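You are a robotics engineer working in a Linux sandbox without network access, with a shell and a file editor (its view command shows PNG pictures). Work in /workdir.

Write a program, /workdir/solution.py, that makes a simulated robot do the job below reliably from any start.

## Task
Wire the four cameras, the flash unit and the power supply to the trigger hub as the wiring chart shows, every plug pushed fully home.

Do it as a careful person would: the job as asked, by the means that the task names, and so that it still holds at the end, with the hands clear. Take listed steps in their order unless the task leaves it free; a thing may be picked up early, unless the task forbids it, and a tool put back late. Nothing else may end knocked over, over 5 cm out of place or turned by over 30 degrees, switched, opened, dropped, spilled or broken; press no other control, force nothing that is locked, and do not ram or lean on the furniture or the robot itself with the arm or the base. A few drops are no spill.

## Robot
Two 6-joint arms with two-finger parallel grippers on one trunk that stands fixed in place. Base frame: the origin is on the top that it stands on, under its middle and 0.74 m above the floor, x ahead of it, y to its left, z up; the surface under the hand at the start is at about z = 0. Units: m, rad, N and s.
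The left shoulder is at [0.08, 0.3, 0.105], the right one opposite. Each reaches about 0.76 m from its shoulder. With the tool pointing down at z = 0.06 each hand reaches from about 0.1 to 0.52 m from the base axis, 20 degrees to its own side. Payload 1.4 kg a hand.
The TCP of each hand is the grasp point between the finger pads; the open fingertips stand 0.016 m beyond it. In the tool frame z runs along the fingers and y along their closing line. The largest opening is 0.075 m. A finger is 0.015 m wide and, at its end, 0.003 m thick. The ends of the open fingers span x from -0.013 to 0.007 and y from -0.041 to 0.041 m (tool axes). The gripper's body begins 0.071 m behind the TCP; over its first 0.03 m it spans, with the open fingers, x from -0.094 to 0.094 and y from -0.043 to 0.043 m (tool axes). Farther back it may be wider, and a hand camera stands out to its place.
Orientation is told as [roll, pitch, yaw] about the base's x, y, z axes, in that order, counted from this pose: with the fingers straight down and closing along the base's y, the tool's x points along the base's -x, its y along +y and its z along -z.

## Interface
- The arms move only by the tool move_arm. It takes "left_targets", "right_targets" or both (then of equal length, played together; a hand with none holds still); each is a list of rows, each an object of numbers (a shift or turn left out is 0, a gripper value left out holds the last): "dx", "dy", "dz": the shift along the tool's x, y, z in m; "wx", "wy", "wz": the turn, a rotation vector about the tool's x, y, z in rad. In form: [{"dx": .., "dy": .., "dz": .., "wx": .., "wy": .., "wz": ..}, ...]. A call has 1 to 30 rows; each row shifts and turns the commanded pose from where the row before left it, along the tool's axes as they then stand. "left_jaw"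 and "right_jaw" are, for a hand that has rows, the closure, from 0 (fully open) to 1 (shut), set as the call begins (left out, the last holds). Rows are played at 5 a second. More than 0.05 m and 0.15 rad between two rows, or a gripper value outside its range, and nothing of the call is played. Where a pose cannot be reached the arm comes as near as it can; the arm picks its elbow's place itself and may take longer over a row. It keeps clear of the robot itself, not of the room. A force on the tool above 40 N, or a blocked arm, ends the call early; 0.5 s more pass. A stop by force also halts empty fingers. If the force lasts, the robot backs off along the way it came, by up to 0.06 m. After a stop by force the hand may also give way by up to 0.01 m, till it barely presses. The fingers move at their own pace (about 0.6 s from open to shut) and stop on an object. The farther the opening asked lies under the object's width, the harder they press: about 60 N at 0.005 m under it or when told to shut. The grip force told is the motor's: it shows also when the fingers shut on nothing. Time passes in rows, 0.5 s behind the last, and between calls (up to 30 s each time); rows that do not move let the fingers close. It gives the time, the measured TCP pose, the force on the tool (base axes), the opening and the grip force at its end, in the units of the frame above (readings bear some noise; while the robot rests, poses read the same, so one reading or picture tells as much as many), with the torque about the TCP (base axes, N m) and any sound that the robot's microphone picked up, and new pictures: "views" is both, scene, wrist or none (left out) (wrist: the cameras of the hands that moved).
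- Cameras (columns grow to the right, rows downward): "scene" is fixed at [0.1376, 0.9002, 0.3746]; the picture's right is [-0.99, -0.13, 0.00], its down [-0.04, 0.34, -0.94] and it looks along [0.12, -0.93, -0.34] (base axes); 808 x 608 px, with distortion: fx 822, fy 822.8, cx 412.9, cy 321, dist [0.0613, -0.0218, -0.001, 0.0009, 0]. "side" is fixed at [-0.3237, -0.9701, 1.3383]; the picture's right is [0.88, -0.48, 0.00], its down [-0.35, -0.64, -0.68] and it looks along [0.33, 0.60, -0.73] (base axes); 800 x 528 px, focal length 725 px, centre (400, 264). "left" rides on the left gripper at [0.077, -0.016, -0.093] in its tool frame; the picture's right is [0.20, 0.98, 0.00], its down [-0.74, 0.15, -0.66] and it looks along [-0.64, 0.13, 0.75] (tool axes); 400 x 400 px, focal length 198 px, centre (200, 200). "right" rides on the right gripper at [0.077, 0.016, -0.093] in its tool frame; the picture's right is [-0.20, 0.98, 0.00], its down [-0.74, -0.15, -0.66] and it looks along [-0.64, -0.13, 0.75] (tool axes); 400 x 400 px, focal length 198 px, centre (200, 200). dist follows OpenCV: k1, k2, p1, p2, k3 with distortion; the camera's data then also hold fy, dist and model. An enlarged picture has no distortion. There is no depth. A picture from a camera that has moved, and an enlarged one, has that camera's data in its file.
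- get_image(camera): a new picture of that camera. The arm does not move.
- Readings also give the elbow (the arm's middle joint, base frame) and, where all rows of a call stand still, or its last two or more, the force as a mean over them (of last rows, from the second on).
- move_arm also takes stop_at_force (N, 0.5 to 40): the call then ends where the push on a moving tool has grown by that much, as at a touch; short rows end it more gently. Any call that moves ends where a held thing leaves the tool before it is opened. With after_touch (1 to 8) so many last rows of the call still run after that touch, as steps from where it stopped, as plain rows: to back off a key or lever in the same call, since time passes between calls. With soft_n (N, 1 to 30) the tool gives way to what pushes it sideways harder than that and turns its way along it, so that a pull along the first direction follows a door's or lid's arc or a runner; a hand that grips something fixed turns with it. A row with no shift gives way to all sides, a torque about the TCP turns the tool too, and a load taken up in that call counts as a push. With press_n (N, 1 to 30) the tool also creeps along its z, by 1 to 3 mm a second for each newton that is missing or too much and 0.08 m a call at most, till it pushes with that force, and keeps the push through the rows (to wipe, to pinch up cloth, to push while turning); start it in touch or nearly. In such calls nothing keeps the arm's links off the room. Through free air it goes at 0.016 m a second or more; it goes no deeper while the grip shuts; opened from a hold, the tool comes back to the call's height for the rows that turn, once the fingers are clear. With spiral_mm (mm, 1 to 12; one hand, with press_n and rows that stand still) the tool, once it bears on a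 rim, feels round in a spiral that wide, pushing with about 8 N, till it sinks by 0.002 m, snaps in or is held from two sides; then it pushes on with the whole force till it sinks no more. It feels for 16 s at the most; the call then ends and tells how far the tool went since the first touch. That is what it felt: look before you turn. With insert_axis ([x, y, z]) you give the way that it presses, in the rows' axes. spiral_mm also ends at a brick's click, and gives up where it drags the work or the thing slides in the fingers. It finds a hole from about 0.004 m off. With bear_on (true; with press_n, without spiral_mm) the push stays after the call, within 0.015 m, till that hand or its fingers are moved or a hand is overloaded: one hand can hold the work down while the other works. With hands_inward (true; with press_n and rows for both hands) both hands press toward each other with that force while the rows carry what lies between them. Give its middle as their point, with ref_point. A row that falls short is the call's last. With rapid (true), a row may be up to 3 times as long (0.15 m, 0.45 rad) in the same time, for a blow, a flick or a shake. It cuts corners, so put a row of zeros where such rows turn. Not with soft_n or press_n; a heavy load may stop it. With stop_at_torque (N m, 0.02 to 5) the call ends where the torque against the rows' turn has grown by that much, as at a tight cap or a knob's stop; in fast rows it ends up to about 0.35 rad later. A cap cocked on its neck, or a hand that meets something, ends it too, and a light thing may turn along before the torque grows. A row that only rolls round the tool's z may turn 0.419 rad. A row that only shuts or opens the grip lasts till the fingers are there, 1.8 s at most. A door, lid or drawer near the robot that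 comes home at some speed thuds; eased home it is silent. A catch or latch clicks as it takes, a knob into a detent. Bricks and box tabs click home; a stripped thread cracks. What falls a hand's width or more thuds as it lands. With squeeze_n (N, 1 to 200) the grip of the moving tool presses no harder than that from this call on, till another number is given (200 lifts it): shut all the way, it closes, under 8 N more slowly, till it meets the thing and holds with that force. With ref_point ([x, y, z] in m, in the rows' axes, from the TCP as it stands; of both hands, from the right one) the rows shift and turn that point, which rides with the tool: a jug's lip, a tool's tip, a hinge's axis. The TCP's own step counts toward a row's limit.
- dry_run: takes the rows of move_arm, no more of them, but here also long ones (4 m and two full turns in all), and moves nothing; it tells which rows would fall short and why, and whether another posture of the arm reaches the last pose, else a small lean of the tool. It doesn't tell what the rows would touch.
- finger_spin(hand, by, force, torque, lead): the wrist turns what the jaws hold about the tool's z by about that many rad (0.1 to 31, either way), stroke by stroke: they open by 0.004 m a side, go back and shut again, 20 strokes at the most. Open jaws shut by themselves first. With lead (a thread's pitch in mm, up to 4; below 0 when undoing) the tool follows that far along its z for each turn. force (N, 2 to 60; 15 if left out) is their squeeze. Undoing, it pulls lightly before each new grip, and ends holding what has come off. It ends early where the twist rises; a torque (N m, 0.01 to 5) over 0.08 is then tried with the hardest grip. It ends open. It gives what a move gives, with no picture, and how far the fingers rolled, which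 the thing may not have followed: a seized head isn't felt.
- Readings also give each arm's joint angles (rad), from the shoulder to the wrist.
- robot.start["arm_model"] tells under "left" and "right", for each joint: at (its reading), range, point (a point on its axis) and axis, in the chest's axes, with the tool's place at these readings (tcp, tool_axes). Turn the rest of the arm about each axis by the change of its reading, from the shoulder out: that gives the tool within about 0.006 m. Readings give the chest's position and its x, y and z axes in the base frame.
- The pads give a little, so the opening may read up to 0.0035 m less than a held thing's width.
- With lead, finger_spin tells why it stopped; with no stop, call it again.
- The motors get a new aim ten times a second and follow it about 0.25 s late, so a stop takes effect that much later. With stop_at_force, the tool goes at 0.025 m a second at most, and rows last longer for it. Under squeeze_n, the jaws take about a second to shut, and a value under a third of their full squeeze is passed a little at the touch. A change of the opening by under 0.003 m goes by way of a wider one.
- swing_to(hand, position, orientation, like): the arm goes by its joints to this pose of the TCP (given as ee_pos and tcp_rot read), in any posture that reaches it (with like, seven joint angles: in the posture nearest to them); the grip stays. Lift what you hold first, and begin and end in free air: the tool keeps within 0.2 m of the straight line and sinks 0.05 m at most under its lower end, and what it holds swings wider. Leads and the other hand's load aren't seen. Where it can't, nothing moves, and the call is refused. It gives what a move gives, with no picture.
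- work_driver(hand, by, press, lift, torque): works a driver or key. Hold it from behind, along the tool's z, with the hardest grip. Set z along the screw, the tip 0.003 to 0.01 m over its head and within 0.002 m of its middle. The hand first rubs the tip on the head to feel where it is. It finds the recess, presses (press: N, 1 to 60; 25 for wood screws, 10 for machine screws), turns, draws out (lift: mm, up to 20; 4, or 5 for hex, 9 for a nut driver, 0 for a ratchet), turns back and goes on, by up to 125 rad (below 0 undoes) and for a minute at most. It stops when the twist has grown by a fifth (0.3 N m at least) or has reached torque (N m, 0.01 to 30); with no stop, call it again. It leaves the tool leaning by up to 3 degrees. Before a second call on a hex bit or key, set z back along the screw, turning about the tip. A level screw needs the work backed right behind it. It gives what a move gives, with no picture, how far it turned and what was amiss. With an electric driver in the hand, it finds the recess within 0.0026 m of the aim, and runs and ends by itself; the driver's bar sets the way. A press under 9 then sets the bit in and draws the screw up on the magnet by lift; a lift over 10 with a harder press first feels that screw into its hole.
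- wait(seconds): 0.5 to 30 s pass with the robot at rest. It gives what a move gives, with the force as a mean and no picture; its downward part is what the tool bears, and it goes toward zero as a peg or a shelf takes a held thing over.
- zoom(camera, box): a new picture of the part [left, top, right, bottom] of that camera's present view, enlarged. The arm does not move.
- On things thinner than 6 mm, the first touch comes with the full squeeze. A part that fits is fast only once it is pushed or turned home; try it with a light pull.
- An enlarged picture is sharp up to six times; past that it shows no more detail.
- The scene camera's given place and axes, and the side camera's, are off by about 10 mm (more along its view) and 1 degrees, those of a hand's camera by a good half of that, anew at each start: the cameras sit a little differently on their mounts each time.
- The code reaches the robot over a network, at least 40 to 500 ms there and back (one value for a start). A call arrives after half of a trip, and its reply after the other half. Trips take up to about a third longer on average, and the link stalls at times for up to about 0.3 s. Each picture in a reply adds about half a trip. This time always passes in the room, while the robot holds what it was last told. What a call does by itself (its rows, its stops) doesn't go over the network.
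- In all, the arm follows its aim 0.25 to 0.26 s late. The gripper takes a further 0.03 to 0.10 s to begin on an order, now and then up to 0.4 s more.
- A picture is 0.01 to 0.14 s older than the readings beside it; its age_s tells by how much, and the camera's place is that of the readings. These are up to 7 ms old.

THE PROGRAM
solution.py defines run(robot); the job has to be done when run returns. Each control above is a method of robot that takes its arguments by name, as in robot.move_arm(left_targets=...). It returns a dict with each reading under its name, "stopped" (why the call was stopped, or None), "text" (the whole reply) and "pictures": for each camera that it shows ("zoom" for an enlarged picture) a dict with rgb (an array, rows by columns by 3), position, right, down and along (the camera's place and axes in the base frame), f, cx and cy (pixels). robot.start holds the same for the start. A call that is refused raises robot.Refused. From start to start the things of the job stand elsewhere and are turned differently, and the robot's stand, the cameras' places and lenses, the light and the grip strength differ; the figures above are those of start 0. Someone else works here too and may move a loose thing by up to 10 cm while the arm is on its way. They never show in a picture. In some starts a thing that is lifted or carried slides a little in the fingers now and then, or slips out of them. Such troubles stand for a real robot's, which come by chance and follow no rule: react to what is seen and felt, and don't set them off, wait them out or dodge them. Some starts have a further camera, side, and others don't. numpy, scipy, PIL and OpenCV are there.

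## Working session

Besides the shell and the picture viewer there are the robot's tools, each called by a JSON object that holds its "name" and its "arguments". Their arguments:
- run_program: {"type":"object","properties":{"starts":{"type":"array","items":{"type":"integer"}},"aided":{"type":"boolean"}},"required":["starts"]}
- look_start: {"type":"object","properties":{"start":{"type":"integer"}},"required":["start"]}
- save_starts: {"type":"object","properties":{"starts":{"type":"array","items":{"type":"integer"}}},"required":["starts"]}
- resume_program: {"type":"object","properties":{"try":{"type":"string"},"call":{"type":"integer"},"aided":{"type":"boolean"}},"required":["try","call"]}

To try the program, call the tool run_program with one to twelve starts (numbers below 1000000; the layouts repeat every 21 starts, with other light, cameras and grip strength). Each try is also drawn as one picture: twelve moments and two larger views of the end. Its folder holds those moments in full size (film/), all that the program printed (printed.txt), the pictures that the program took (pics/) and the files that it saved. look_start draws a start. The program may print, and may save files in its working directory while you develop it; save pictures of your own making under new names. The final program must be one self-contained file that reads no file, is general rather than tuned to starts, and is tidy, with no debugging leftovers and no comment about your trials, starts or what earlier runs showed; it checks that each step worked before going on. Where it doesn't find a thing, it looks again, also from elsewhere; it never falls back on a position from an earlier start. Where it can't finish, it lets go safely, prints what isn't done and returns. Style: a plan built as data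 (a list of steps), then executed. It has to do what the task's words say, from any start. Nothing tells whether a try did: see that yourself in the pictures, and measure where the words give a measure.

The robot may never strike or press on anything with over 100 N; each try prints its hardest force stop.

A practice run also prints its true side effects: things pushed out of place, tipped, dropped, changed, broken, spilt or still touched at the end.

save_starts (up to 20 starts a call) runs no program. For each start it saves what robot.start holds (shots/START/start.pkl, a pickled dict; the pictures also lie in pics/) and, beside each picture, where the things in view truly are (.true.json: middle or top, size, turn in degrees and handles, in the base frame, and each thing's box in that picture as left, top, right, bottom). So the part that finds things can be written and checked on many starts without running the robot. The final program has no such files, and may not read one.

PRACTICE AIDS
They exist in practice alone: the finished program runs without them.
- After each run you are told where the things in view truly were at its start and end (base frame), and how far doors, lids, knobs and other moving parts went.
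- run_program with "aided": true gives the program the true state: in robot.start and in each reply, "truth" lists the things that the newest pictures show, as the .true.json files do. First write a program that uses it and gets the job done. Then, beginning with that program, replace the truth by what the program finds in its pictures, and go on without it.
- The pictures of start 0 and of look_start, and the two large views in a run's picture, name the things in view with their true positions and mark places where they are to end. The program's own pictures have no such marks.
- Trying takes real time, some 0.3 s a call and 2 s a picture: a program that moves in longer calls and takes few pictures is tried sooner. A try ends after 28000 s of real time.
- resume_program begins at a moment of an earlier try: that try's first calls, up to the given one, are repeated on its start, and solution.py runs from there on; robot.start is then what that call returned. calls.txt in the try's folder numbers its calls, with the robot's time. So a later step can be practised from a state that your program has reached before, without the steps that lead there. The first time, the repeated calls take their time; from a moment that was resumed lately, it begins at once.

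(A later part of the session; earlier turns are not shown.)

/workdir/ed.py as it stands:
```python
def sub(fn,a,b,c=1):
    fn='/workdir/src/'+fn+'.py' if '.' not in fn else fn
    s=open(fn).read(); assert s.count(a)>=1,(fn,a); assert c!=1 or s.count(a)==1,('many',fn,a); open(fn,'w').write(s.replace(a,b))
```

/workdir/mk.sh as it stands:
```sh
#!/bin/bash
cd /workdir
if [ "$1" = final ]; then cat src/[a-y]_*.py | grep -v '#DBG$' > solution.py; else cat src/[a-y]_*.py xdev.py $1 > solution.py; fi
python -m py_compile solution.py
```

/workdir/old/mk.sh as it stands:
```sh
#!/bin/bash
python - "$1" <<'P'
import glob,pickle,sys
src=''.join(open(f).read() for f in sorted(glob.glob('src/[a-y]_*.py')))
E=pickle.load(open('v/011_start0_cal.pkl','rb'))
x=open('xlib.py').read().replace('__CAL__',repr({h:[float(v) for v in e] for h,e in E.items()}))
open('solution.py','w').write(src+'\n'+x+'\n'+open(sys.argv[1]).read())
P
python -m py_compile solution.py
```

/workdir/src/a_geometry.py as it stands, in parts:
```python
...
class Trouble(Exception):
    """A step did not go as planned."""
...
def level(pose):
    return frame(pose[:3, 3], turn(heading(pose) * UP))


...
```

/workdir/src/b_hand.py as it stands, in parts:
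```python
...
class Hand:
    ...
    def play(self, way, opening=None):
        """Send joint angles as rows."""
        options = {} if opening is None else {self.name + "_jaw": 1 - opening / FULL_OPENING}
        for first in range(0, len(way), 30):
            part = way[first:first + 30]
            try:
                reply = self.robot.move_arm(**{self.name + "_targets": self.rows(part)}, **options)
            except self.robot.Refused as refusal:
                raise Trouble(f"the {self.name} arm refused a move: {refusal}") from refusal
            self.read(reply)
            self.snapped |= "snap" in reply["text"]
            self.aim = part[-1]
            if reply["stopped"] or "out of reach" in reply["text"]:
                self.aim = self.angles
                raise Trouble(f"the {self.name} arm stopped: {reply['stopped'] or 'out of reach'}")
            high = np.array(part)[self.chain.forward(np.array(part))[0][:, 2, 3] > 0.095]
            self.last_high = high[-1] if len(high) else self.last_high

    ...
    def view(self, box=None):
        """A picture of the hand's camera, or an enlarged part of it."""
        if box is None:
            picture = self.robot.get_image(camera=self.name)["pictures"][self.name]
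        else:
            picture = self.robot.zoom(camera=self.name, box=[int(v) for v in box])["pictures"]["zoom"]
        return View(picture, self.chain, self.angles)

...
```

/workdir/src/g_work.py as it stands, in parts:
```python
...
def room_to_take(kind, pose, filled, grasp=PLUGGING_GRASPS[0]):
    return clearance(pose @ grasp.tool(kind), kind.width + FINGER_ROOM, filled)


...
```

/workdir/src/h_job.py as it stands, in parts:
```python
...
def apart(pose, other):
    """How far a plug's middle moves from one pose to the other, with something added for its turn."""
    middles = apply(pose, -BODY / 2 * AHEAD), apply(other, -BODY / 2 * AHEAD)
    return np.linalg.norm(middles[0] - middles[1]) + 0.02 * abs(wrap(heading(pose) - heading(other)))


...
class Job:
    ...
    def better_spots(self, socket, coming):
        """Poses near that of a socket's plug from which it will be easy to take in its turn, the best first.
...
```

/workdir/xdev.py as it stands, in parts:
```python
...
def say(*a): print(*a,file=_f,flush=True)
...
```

View /workdir/v/a.png

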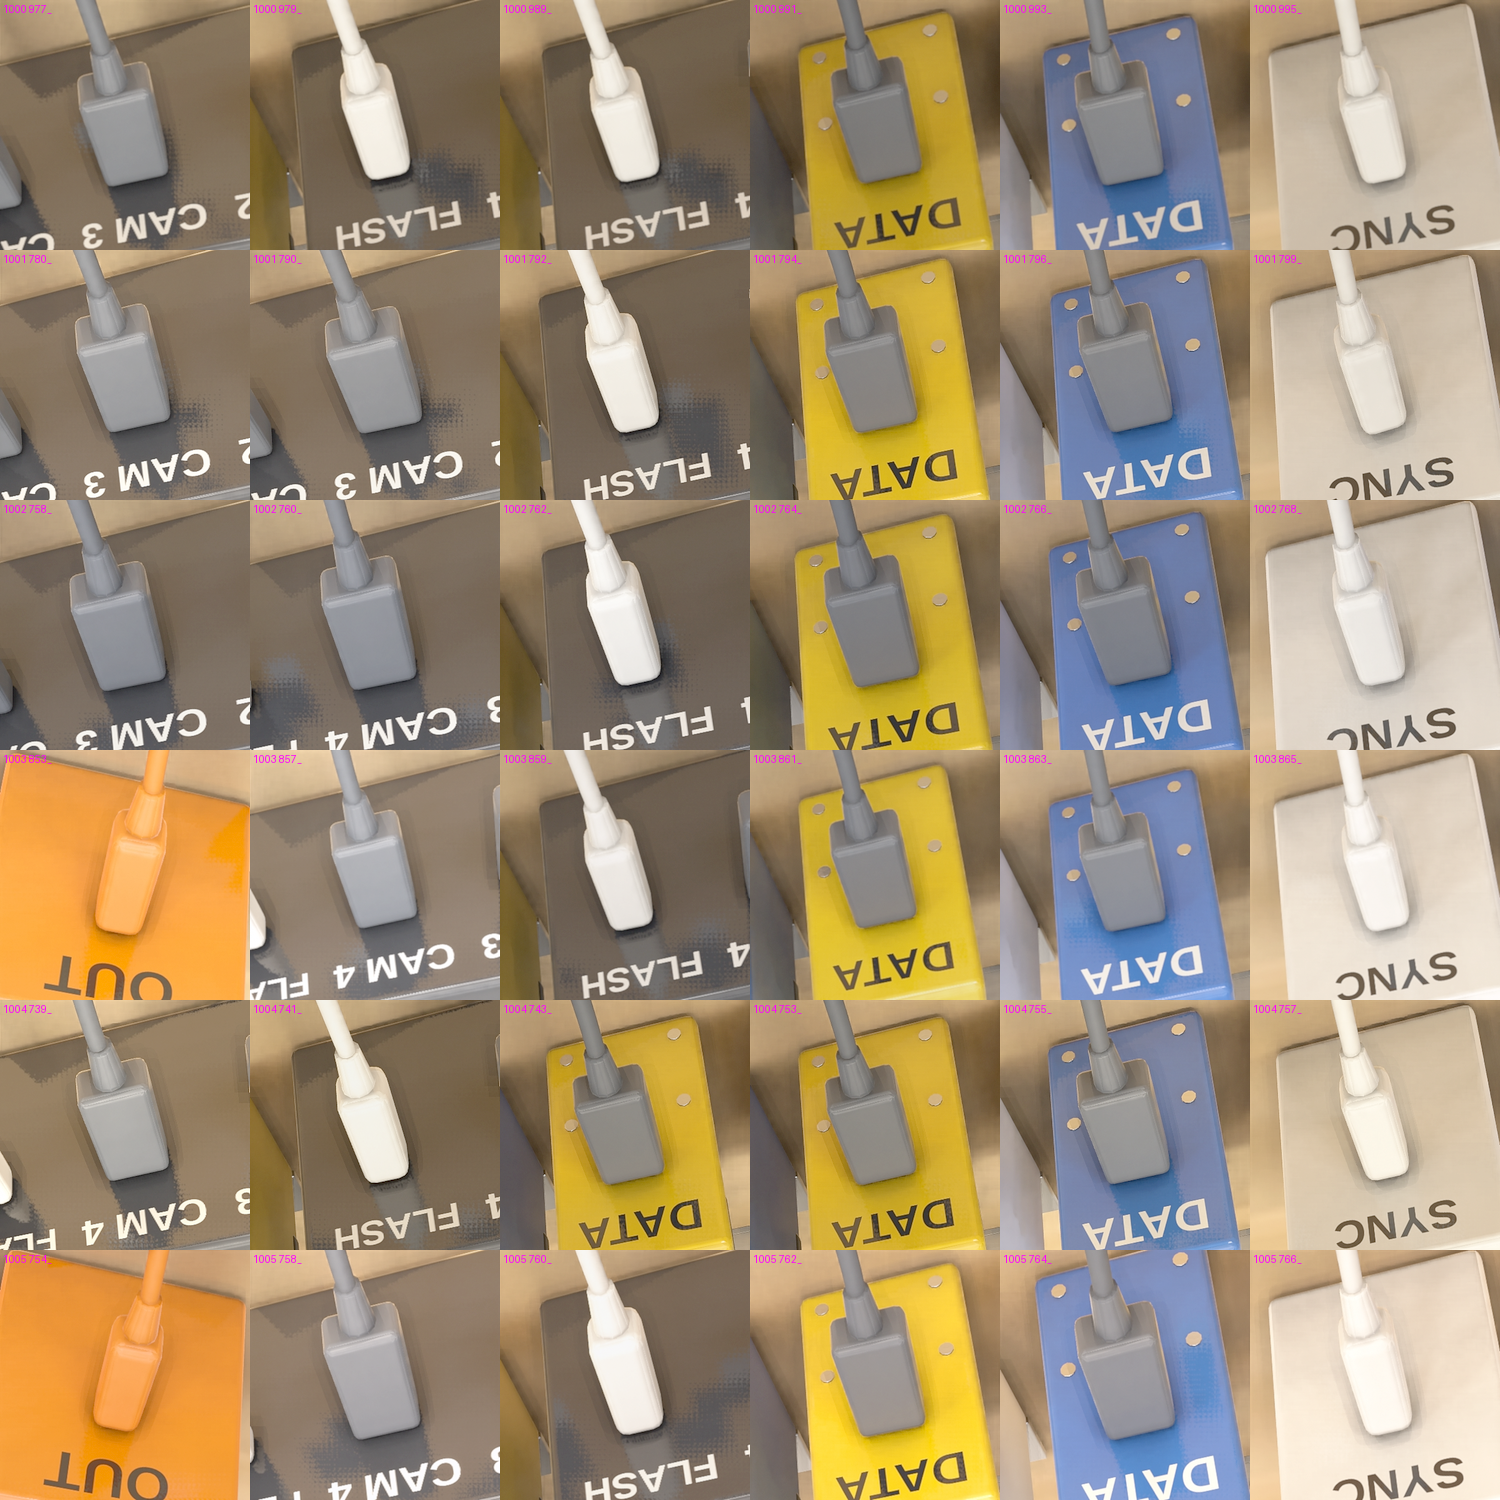

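View /workdir/v/b.png

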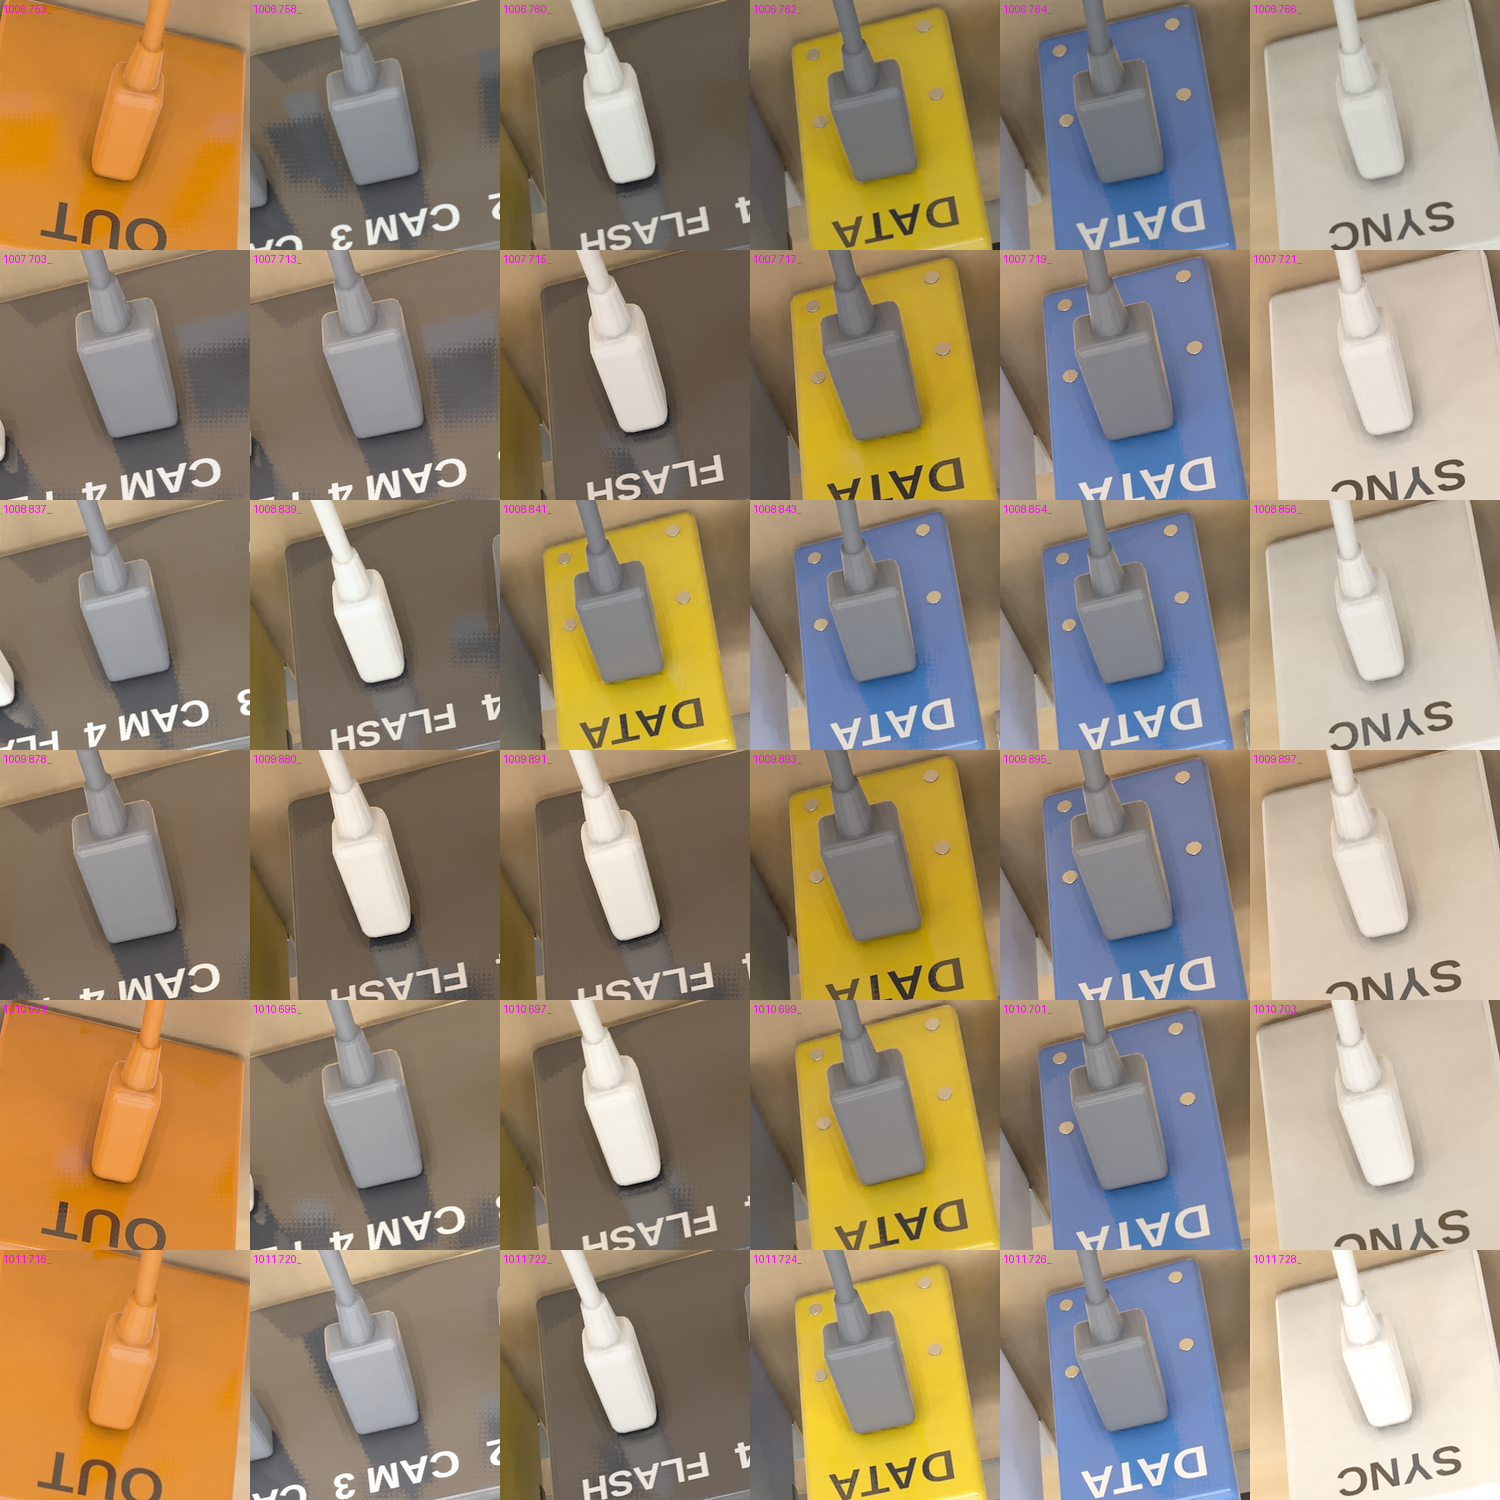

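```bash
cd /workdir && awk '{print $1,$2,$4}' runs/040_start1000/calls.txt | awk 'BEGIN{p=""} {if($3!=p){if(p!="")printf "%s×%d@%s ",p,n,t; p=$3;n=0;t=$2} n++} END{print ""}' | sed 's/move_arm/M/g;s/get_image/G/g;s/dry_run/D/g;s/zoom/Z/g' | fold -w 200 | head -40; grep -c regrip runs/039_start*/dbg.txt
```

```text
M×2@1.3 G×1@5.7 Z×1@6.1 M×1@10.8 G×1@11.1 Z×1@11.5 M×1@16.2 G×1@16.5 Z×1@16.8 M×1@21.3 G×1@21.6 Z×1@22.0 M×1@26.5 G×1@26.7 Z×1@27.1 M×1@32.2 G×1@32.5 Z×1@33.0 M×1@38.3 G×1@38.6 Z×1@38.9 M×1@43.2 G×1@4
3.5 Z×1@43.9 M×1@48.2 G×1@48.5 Z×1@48.9 M×1@53.2 G×1@53.5 Z×1@53.8 M×4@54.9 G×1@63.6 Z×1@64.2 M×1@68.9 G×1@69.2 Z×1@69.6 M×1@74.3 G×1@74.6 Z×1@75.1 M×1@79.6 G×1@79.9 Z×1@80.3 M×1@84.8 G×1@85.0 Z×1@85.
4 M×1@90.5 G×1@90.8 Z×1@91.2 M×1@96.5 G×1@96.7 Z×1@97.1 M×1@101.4 G×1@101.7 Z×1@102.1 M×1@106.5 G×1@106.8 Z×1@107.2 M×1@111.5 G×1@111.8 Z×1@112.1 M×2@113.2 D×1@133.4 M×1@135.6 G×1@135.8 D×1@136.2 M×1@
137.6 G×1@137.9 M×2@139.0 D×2@145.2 M×1@151.4 Z×1@151.7 D×1@152.5 M×1@156.8 Z×1@157.1 M×8@159.7 G×1@173.3 M×1@175.2 G×1@175.4 M×1@177.3 G×1@177.6 M×1@179.5 G×1@179.7 M×3@180.8 G×1@186.7 M×1@188.6 G×1@
188.9 M×1@190.8 G×1@191.2 M×1@193.1 G×1@193.4 M×2@194.5 D×1@199.0 M×1@205.3 Z×1@205.5 D×1@206.3 M×1@210.6 Z×1@210.9 M×2@213.4 Z×1@214.9 M×1@218.6 Z×1@218.9 M×1@223.0 Z×1@223.3 M×9@227.7 Z×1@250.5 M×3@
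251.7 G×1@257.2 M×1@259.1 G×1@259.4 M×1@261.3 G×1@261.6 M×1@263.5 G×1@263.8 M×3@264.9 G×1@270.8 M×1@272.7 G×1@273.0 M×1@274.9 G×1@275.2 M×1@277.1 G×1@277.4 M×2@278.5 D×1@283.2 M×1@289.6 Z×1@289.8 D×1@
290.7 M×1@295.0 Z×1@295.2 M×2@297.8 Z×1@299.4 M×1@302.8 Z×1@303.1 M×1@307.3 Z×1@307.6 M×9@312.4 Z×1@334.5 M×3@335.7 G×1@342.0 M×1@343.9 G×1@344.2 M×1@346.1 G×1@346.3 M×1@348.3 G×1@348.5 M×3@349.6 G×1@
355.5 M×1@357.4 G×1@357.6 M×1@359.6 G×1@359.8 M×1@361.8 G×1@362.0 M×2@363.1 D×2@368.2 M×1@374.4 Z×1@374.6 D×1@375.3 M×1@379.7 Z×1@379.9 M×8@382.4 G×1@396.3 M×1@398.2 G×1@398.5 M×1@400.4 G×1@400.7 M×1@
402.6 G×1@402.9 M×3@404.0 G×1@410.0 M×1@411.9 G×1@412.2 M×1@414.1 G×1@414.3 M×1@416.4 G×1@416.6 M×2@417.8 D×12@422.8 M×1@432.9 Z×1@433.1 D×1@434.0 M×2@435.0 D×12@437.7 M×1@447.4 Z×1@447.6 D×1@448.4 M×
2@449.5 D×12@452.1 M×1@461.7 Z×1@462.1 D×1@462.9 M×2@463.8 D×12@466.3 M×1@476.0 Z×1@476.3 D×1@477.3 M×2@478.4 D×12@481.0 M×1@490.9 Z×1@491.2 D×1@491.9 M×2@492.9 D×12@495.6 M×1@505.3 Z×1@505.5 D×1@506.
3 M×2@507.3 D×1@509.6 M×1@515.4 Z×1@515.7 D×1@516.5 M×1@520.8 Z×1@521.0 M×2@523.6 Z×1@525.0 M×1@528.9 Z×1@529.2 M×1@533.4 Z×1@533.6 M×9@538.3 Z×1@560.6 M×3@561.9 G×1@567.7 M×1@569.6 G×1@569.9 M×1@571.
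8 G×1@572.1 M×1@574.0 G×1@574.2 M×3@575.4 G×1@581.3 M×1@583.2 G×1@583.5 M×1@585.4 G×1@585.6 M×1@587.6 G×1@587.8 M×2@589.0 D×1@594.0 M×1@599.6 Z×1@599.8 D×1@600.8 M×1@605.0 Z×1@605.3 M×2@607.9 Z×1@609.
4 M×1@612.6 Z×1@612.9 M×1@617.3 Z×1@617.6 M×9@622.2 Z×1@644.8 M×3@646.0 G×1@651.0 M×1@652.9 G×1@653.2 M×1@655.2 G×1@655.5 M×1@657.4 G×1@657.7 M×3@658.8 G×1@664.7 M×1@666.7 G×1@666.9 M×1@668.8 G×1@669.
1 M×1@671.0 G×1@671.3 M×2@672.5 D×91@677.3 M×1@716.8 Z×1@717.0 D×1@717.8 M×1@722.1 Z×1@722.4 M×8@725.0 G×1@737.9 M×1@739.8 G×1@740.1 M×1@742.0 G×1@742.3 M×1@744.2 G×1@744.4 M×3@745.6 G×1@751.4 M×1@753
.4 G×1@753.6 M×1@755.6 G×1@755.8 M×1@757.7 G×1@758.1 M×2@759.2 D×1@763.9 M×1@769.3 Z×1@769.6 D×1@770.3 M×1@774.6 Z×1@774.9 M×2@777.5 Z×1@779.0 M×1@782.3 Z×1@782.6 M×1@786.8 Z×1@787.1 M×9@791.6 Z×1@814
.2 M×3@815.4 G×1@820.4 M×1@822.4 G×1@822.6 M×1@824.5 G×1@824.8 M×1@826.7 G×1@826.9 M×3@828.0 G×1@833.9 M×1@836.0 G×1@836.3 M×1@838.2 G×1@838.5 M×1@840.4 G×1@840.7 M×2@841.8 D×1@846.3 M×1@851.7 Z×1@851
.9 D×1@852.5 M×1@856.8 Z×1@857.1 M×2@859.6 Z×1@861.1 M×1@862.6 Z×1@862.9 M×1@866.2 Z×1@866.5 M×1@870.8 Z×1@871.1 M×11@875.6 Z×1@905.9 M×3@907.1 G×1@912.6 M×1@914.5 G×1@914.7 M×1@916.6 G×1@916.9 M×1@91
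8.9 G×1@919.1 M×3@920.2 G×1@926.1 M×1@928.1 G×1@928.3 M×1@930.2 G×1@930.5 M×1@932.4 G×1@932.7 M×2@933.9 D×1@938.4 M×1@944.0 Z×1@944.3 D×1@945.1 M×1@949.4 Z×1@949.6 M×2@952.1 Z×1@953.6 M×1@957.3 Z×1@95
7.6 M×1@961.7 Z×1@962.0 M×9@966.3 Z×1@988.9 M×3@990.1 G×1@995.8 M×1@997.8 G×1@998.0 M×1@999.9 G×1@1000.2 M×1@1002.1 G×1@1002.3 M×3@1003.4 G×1@1009.3 M×1@1011.2 G×1@1011.5 M×1@1013.4 G×1@1013.6 M×1@101
5.5 G×1@1015.8 M×2@1017.0 D×1@1021.5 M×1@1027.9 Z×1@1028.1 D×1@1028.8 M×1@1033.1 Z×1@1033.4 M×2@1036.0 Z×1@1037.5 M×1@1041.6 Z×1@1041.9 M×1@1046.0 Z×1@1046.3 M×11@1050.6 Z×1@1080.4 M×3@1081.6 G×1@1086
.6 M×1@1088.5 G×1@1088.8 M×1@1090.7 G×1@1090.9 M×1@1092.9 G×1@1093.2 M×3@1094.3 G×1@1100.2 M×1@1102.1 G×1@1102.4 M×1@1104.3 G×1@1104.5 M×1@1106.5 G×1@1106.7 M×2@1107.8 D×1@1112.2 M×1@1118.2 Z×1@1118.5
 D×1@1119.2 M×1@1123.5 Z×1@1123.8 M×2@1126.3 Z×1@1127.8 M×1@1131.7 Z×1@1131.9 M×1@1136.2 Z×1@1136.5 M×9@1141.0 Z×1@1164.2 M×3@1165.4 G×1@1171.9 M×1@1173.8 G×1@1174.1 M×1@1176.0 G×1@1176.2 M×1@1178.2 G
×1@1178.4 M×3@1179.5 G×1@1185.7 M×1@1187.6 G×1@1187.9 M×1@1189.8 G×1@1190.0 M×1@1191.9 G×1@1192.2 M×2@1193.3 D×1@1198.0 M×1@1204.0 Z×1@1204.3 D×1@1205.3 M×1@1209.6 Z×1@1209.9 M×2@1212.5 Z×1@1213.9 M×1
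@1217.9 Z×1@1218.2 M×1@1222.4 Z×1@1222.7 M×9@1227.2 Z×1@1249.9 M×3@1253.2 G×1@1258.5 M×1@1260.5 G×1@1260.8 M×1@1262.8 G×1@1263.0 M×1@1264.9 G×1@1265.2 M×3@1266.3 G×1@1272.2 M×1@1274.2 G×1@1274.5 M×1@1
276.7 G×1@1277.0 M×1@1278.9 G×1@1279.2 M×2@1280.3 D×1@1284.9 M×1@1290.4 Z×1@1290.7 D×1@1291.5 M×1@1295.8 Z×1@1296.1 M×2@1298.7 Z×1@1300.1 M×1@1304.7 Z×1@1305.0 M×1@1309.2 Z×1@1309.5 M×11@1314.2 Z×1@13
43.6 M×3@1344.8 G×1@1350.8 M×1@1352.7 G×1@1352.9 M×1@1354.8 G×1@1355.1 M×1@1357.0 G×1@1357.3 M×3@1358.4 G×1@1364.5 M×1@1366.5 G×1@1366.7 M×1@1368.6 G×1@1368.9 M×1@1370.8 G×1@1371.1 M×2@1372.2 D×1@1376
.5 M×1@1383.2 Z×1@1383.4 D×1@1384.1 M×1@1388.4 Z×1@1388.7 M×2@1391.3 Z×1@1392.7 M×1@1397.3 Z×1@1397.6 M×1@1401.8 Z×1@1402.0 M×10@1406.5 Z×1@1433.0 M×3@1436.7 Z×1@1445.7 M×1@1450.7 Z×1@1450.9 M×1@1455.
8 Z×1@1456.0 M×1@1460.8 Z×1@1461.1 M×1@1465.9 Z×1@1466.2 M×1@1471.0 Z×1@1471.2 M×1@1476.3 Z×1@1476.6 M×3@1477.7 Z×1@1486.8 M×1@1491.9 Z×1@1492.1 M×9@1498.4 Z×1@1517.5 M×1@1522.3 Z×1@1522.6 M×1@1527.4 
Z×1@1527.7 M×1@1534.6 Z×1@1534.9 
runs/039_start100/dbg.txt:0
runs/039_start101/dbg.txt:0
runs/039_start118/dbg.txt:0
runs/039_start124/dbg.txt:0
runs/039_start127/dbg.txt:0
runs/039_start130/dbg.txt:0
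runs/039_start131/dbg.txt:3
runs/039_start135/dbg.txt:0
runs/039_start153/dbg.txt:0
runs/039_start154/dbg.txt:0
runs/039_start98/dbg.txt:1
runs/039_start99/dbg.txt:3
```

```bash
cd /workdir && grep -h -B3 -A3 regrip runs/039_start{131,98,99}/dbg.txt runs/036_start*/dbg.txt | cut -c1-170 | head -120
```

```text
   seat [-2.1 20.6 50.4] [0.9 0.6 0. ] [ 0.2 -0.2  0. ] 0.93 0.91
   first seat [-1.4 -0.8 -0. ] [ 0.4 -1.3 -0.9] 0.92
   seat [ 0.3 61.2 49.7] [-1.4 -0.8 -0. ] [ 0.4 -1.3 -0.9] 0.9 0.92
   regrip [-1.5 -0.8 -0.1] [ 0.4 -1.3 -0.9] 15.7
     F 12 [ 9.4 60.7 50.8] [-4.6 -0.5  0.4] False
     F 19 [ 9.7 60.9 50.8] [-1.7 -1.4  1.6] False
   PRESSED again [-0.6 -0.2  0.7] False
--
   seat [ -0.2 -99.4  50.5] [ 0.1 -0.3  0. ] [0.  0.7 0.3] 0.98 0.98
   first seat [-0.6 -0.1  0. ] [0.1 0.3 0.2] 0.9
   seat [  -0.9 -164.9   51.7] [-0.6 -0.1  0. ] [0.1 0.3 0.2] 0.9 0.9
   regrip [-0.6 -0.1  0. ] [0.1 0.3 0.2] 15.7
     F 12 [   8.3 -165.3   52.5] [-7.9 -3.  -2.4] False
     F 19 [   8.4 -165.3   52.6] [-5.4 -1.  -1.1] False
   PRESSED again [-0.7  0.1  0.5] False
   seat [  -0.9 -164.9   51.7] [-0.5  0.4  0.2] [0.1 0.6 0.1] 0 0.91
   first seat [ 0.3 -0.7  0. ] [-0.2  0.2 -0.3] 0.85
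   seat [  -1.6 -226.7   51.8] [ 0.3 -0.7  0. ] [-0.2  0.2 -0.3] 0.85 0.85
   regrip [ 0.3 -0.7  0. ] [-0.2  0.2 -0.3] 15.7
     F 12 [   8.1 -227.3   52.3] [1.6 2.1 1.8] False
     F 19 [   8.2 -228.1   52.2] [-6.8 -0.6 -2.1] False
   PRESSED again [ 0.  -0.6 -0.2] False
--
   seat [  -0.6 -228.1   51.7] [-0.3  1.   0. ] [ 0.   0.3 -0.2] 0.81 0.82
   first seat [-0.8  0.1 -0.1] [-0.3  0.6 -0.1] 0.68
   seat [  -1.3 -299.5   50.4] [-0.8  0.1 -0.1] [-0.3  0.6 -0.1] 0.68 0.68
   regrip [-0.8  0.1 -0.1] [-0.3  0.6 -0.1] 10.7
     F 12 [  14.5 -299.7   52.1] [-6.6 -0.3 -3.8] False
     F 19 [  14.8 -301.2   52.1] [-3.9  0.3 -2. ] False
   PRESSED again [ 1.1 -0.7  1.3] False
--
   seat [  -1.6 -298.8   50.2] [ 0.5 -0.8 -0.6] [-0.2  1.3 -0.3] 0.0 0.71
   first seat [-0.4 -0.2  0. ] [0.  0.1 0.1] 0.88
   seat [-1.  20.7 51.1] [-0.4 -0.2  0. ] [0.  0.1 0.1] 0.88 0.88
   regrip [-0.4 -0.1  0. ] [0.  0.1 0.1] 15.8
     F 12 [ 9.  21.3 51.4] [-4.7  0.5 -0.8] False
     F 19 [ 9.1 21.1 51.6] [-0.4 -2.4  1.7] False
   PRESSED again [0.2 0.6 0.3] False
--
   seat [  0.  100.9  50. ] [0.4 0.8 0. ] [-0.3  0.3  0. ] 0.94 0.94
   first seat [-0.7 -0.2 -0. ] [0.2 0.7 0.2] 0.76
   seat [ -1.1 165.7  51.5] [-0.7 -0.2 -0. ] [0.2 0.7 0.2] 0.76 0.76
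   regrip [-0.7 -0.2 -0. ] [0.2 0.7 0.2] 15.7
     F 12 [  8.5 166.   51.5] [ 0.9 -1.3  0.9] False
     F 19 [  8.5 165.6  51.4] [ 0.1 -0.8  1.8] False
   PRESSED again [-0.2  0.  -0.4] False
--
   seat [ -1.1 165.7  51.5] [-0.4 -0.   0.1] [ 0.1  0.4 -0. ] 0 0.75
   first seat [0.2 0.7 0. ] [-0.2  0.2  0.1] 0.85
   seat [ -1.7 228.1  51.2] [0.2 0.7 0. ] [-0.2  0.2  0.1] 0.85 0.85
   regrip [0.2 0.7 0. ] [-0.2  0.2  0. ] 15.6
     F 12 [  8.5 229.3  51.8] [-0.5 -1.7  1.3] False
     F 19 [  8.5 229.2  51.8] [-5.1  0.4 -1.4] False
   PRESSED again [ 0.2  0.8 -0. ] False
```

```bash
cd /workdir && python - <<'E'
from ed import sub
sub('h_job','''            self.table_changed = False
            raise Trouble("the plug lies otherwise than it seemed")
''','''            self.table_changed = False
            say('   OTHERWISE', round(apart(pose, expected) * 1000, 1), round(room_to_take(plug.kind, level(pose), self.filled, grasp) * 1000, 1))  #DBG
            if apart(pose, expected) > 0.003:
                raise Trouble("the plug lies otherwise than it seemed")
            plug.failed += (grasp,)
            raise Trouble("the plug cannot be reached in this way")
''')
sub('h_job','''itertools.islice(self.better_spots(socket, coming), 0, 24, 4)''','''itertools.islice(self.better_spots(socket, coming), len(plug.failed) % 4, 24, 4)''')
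E
./mk.sh && echo ok
```

```text
ok
```

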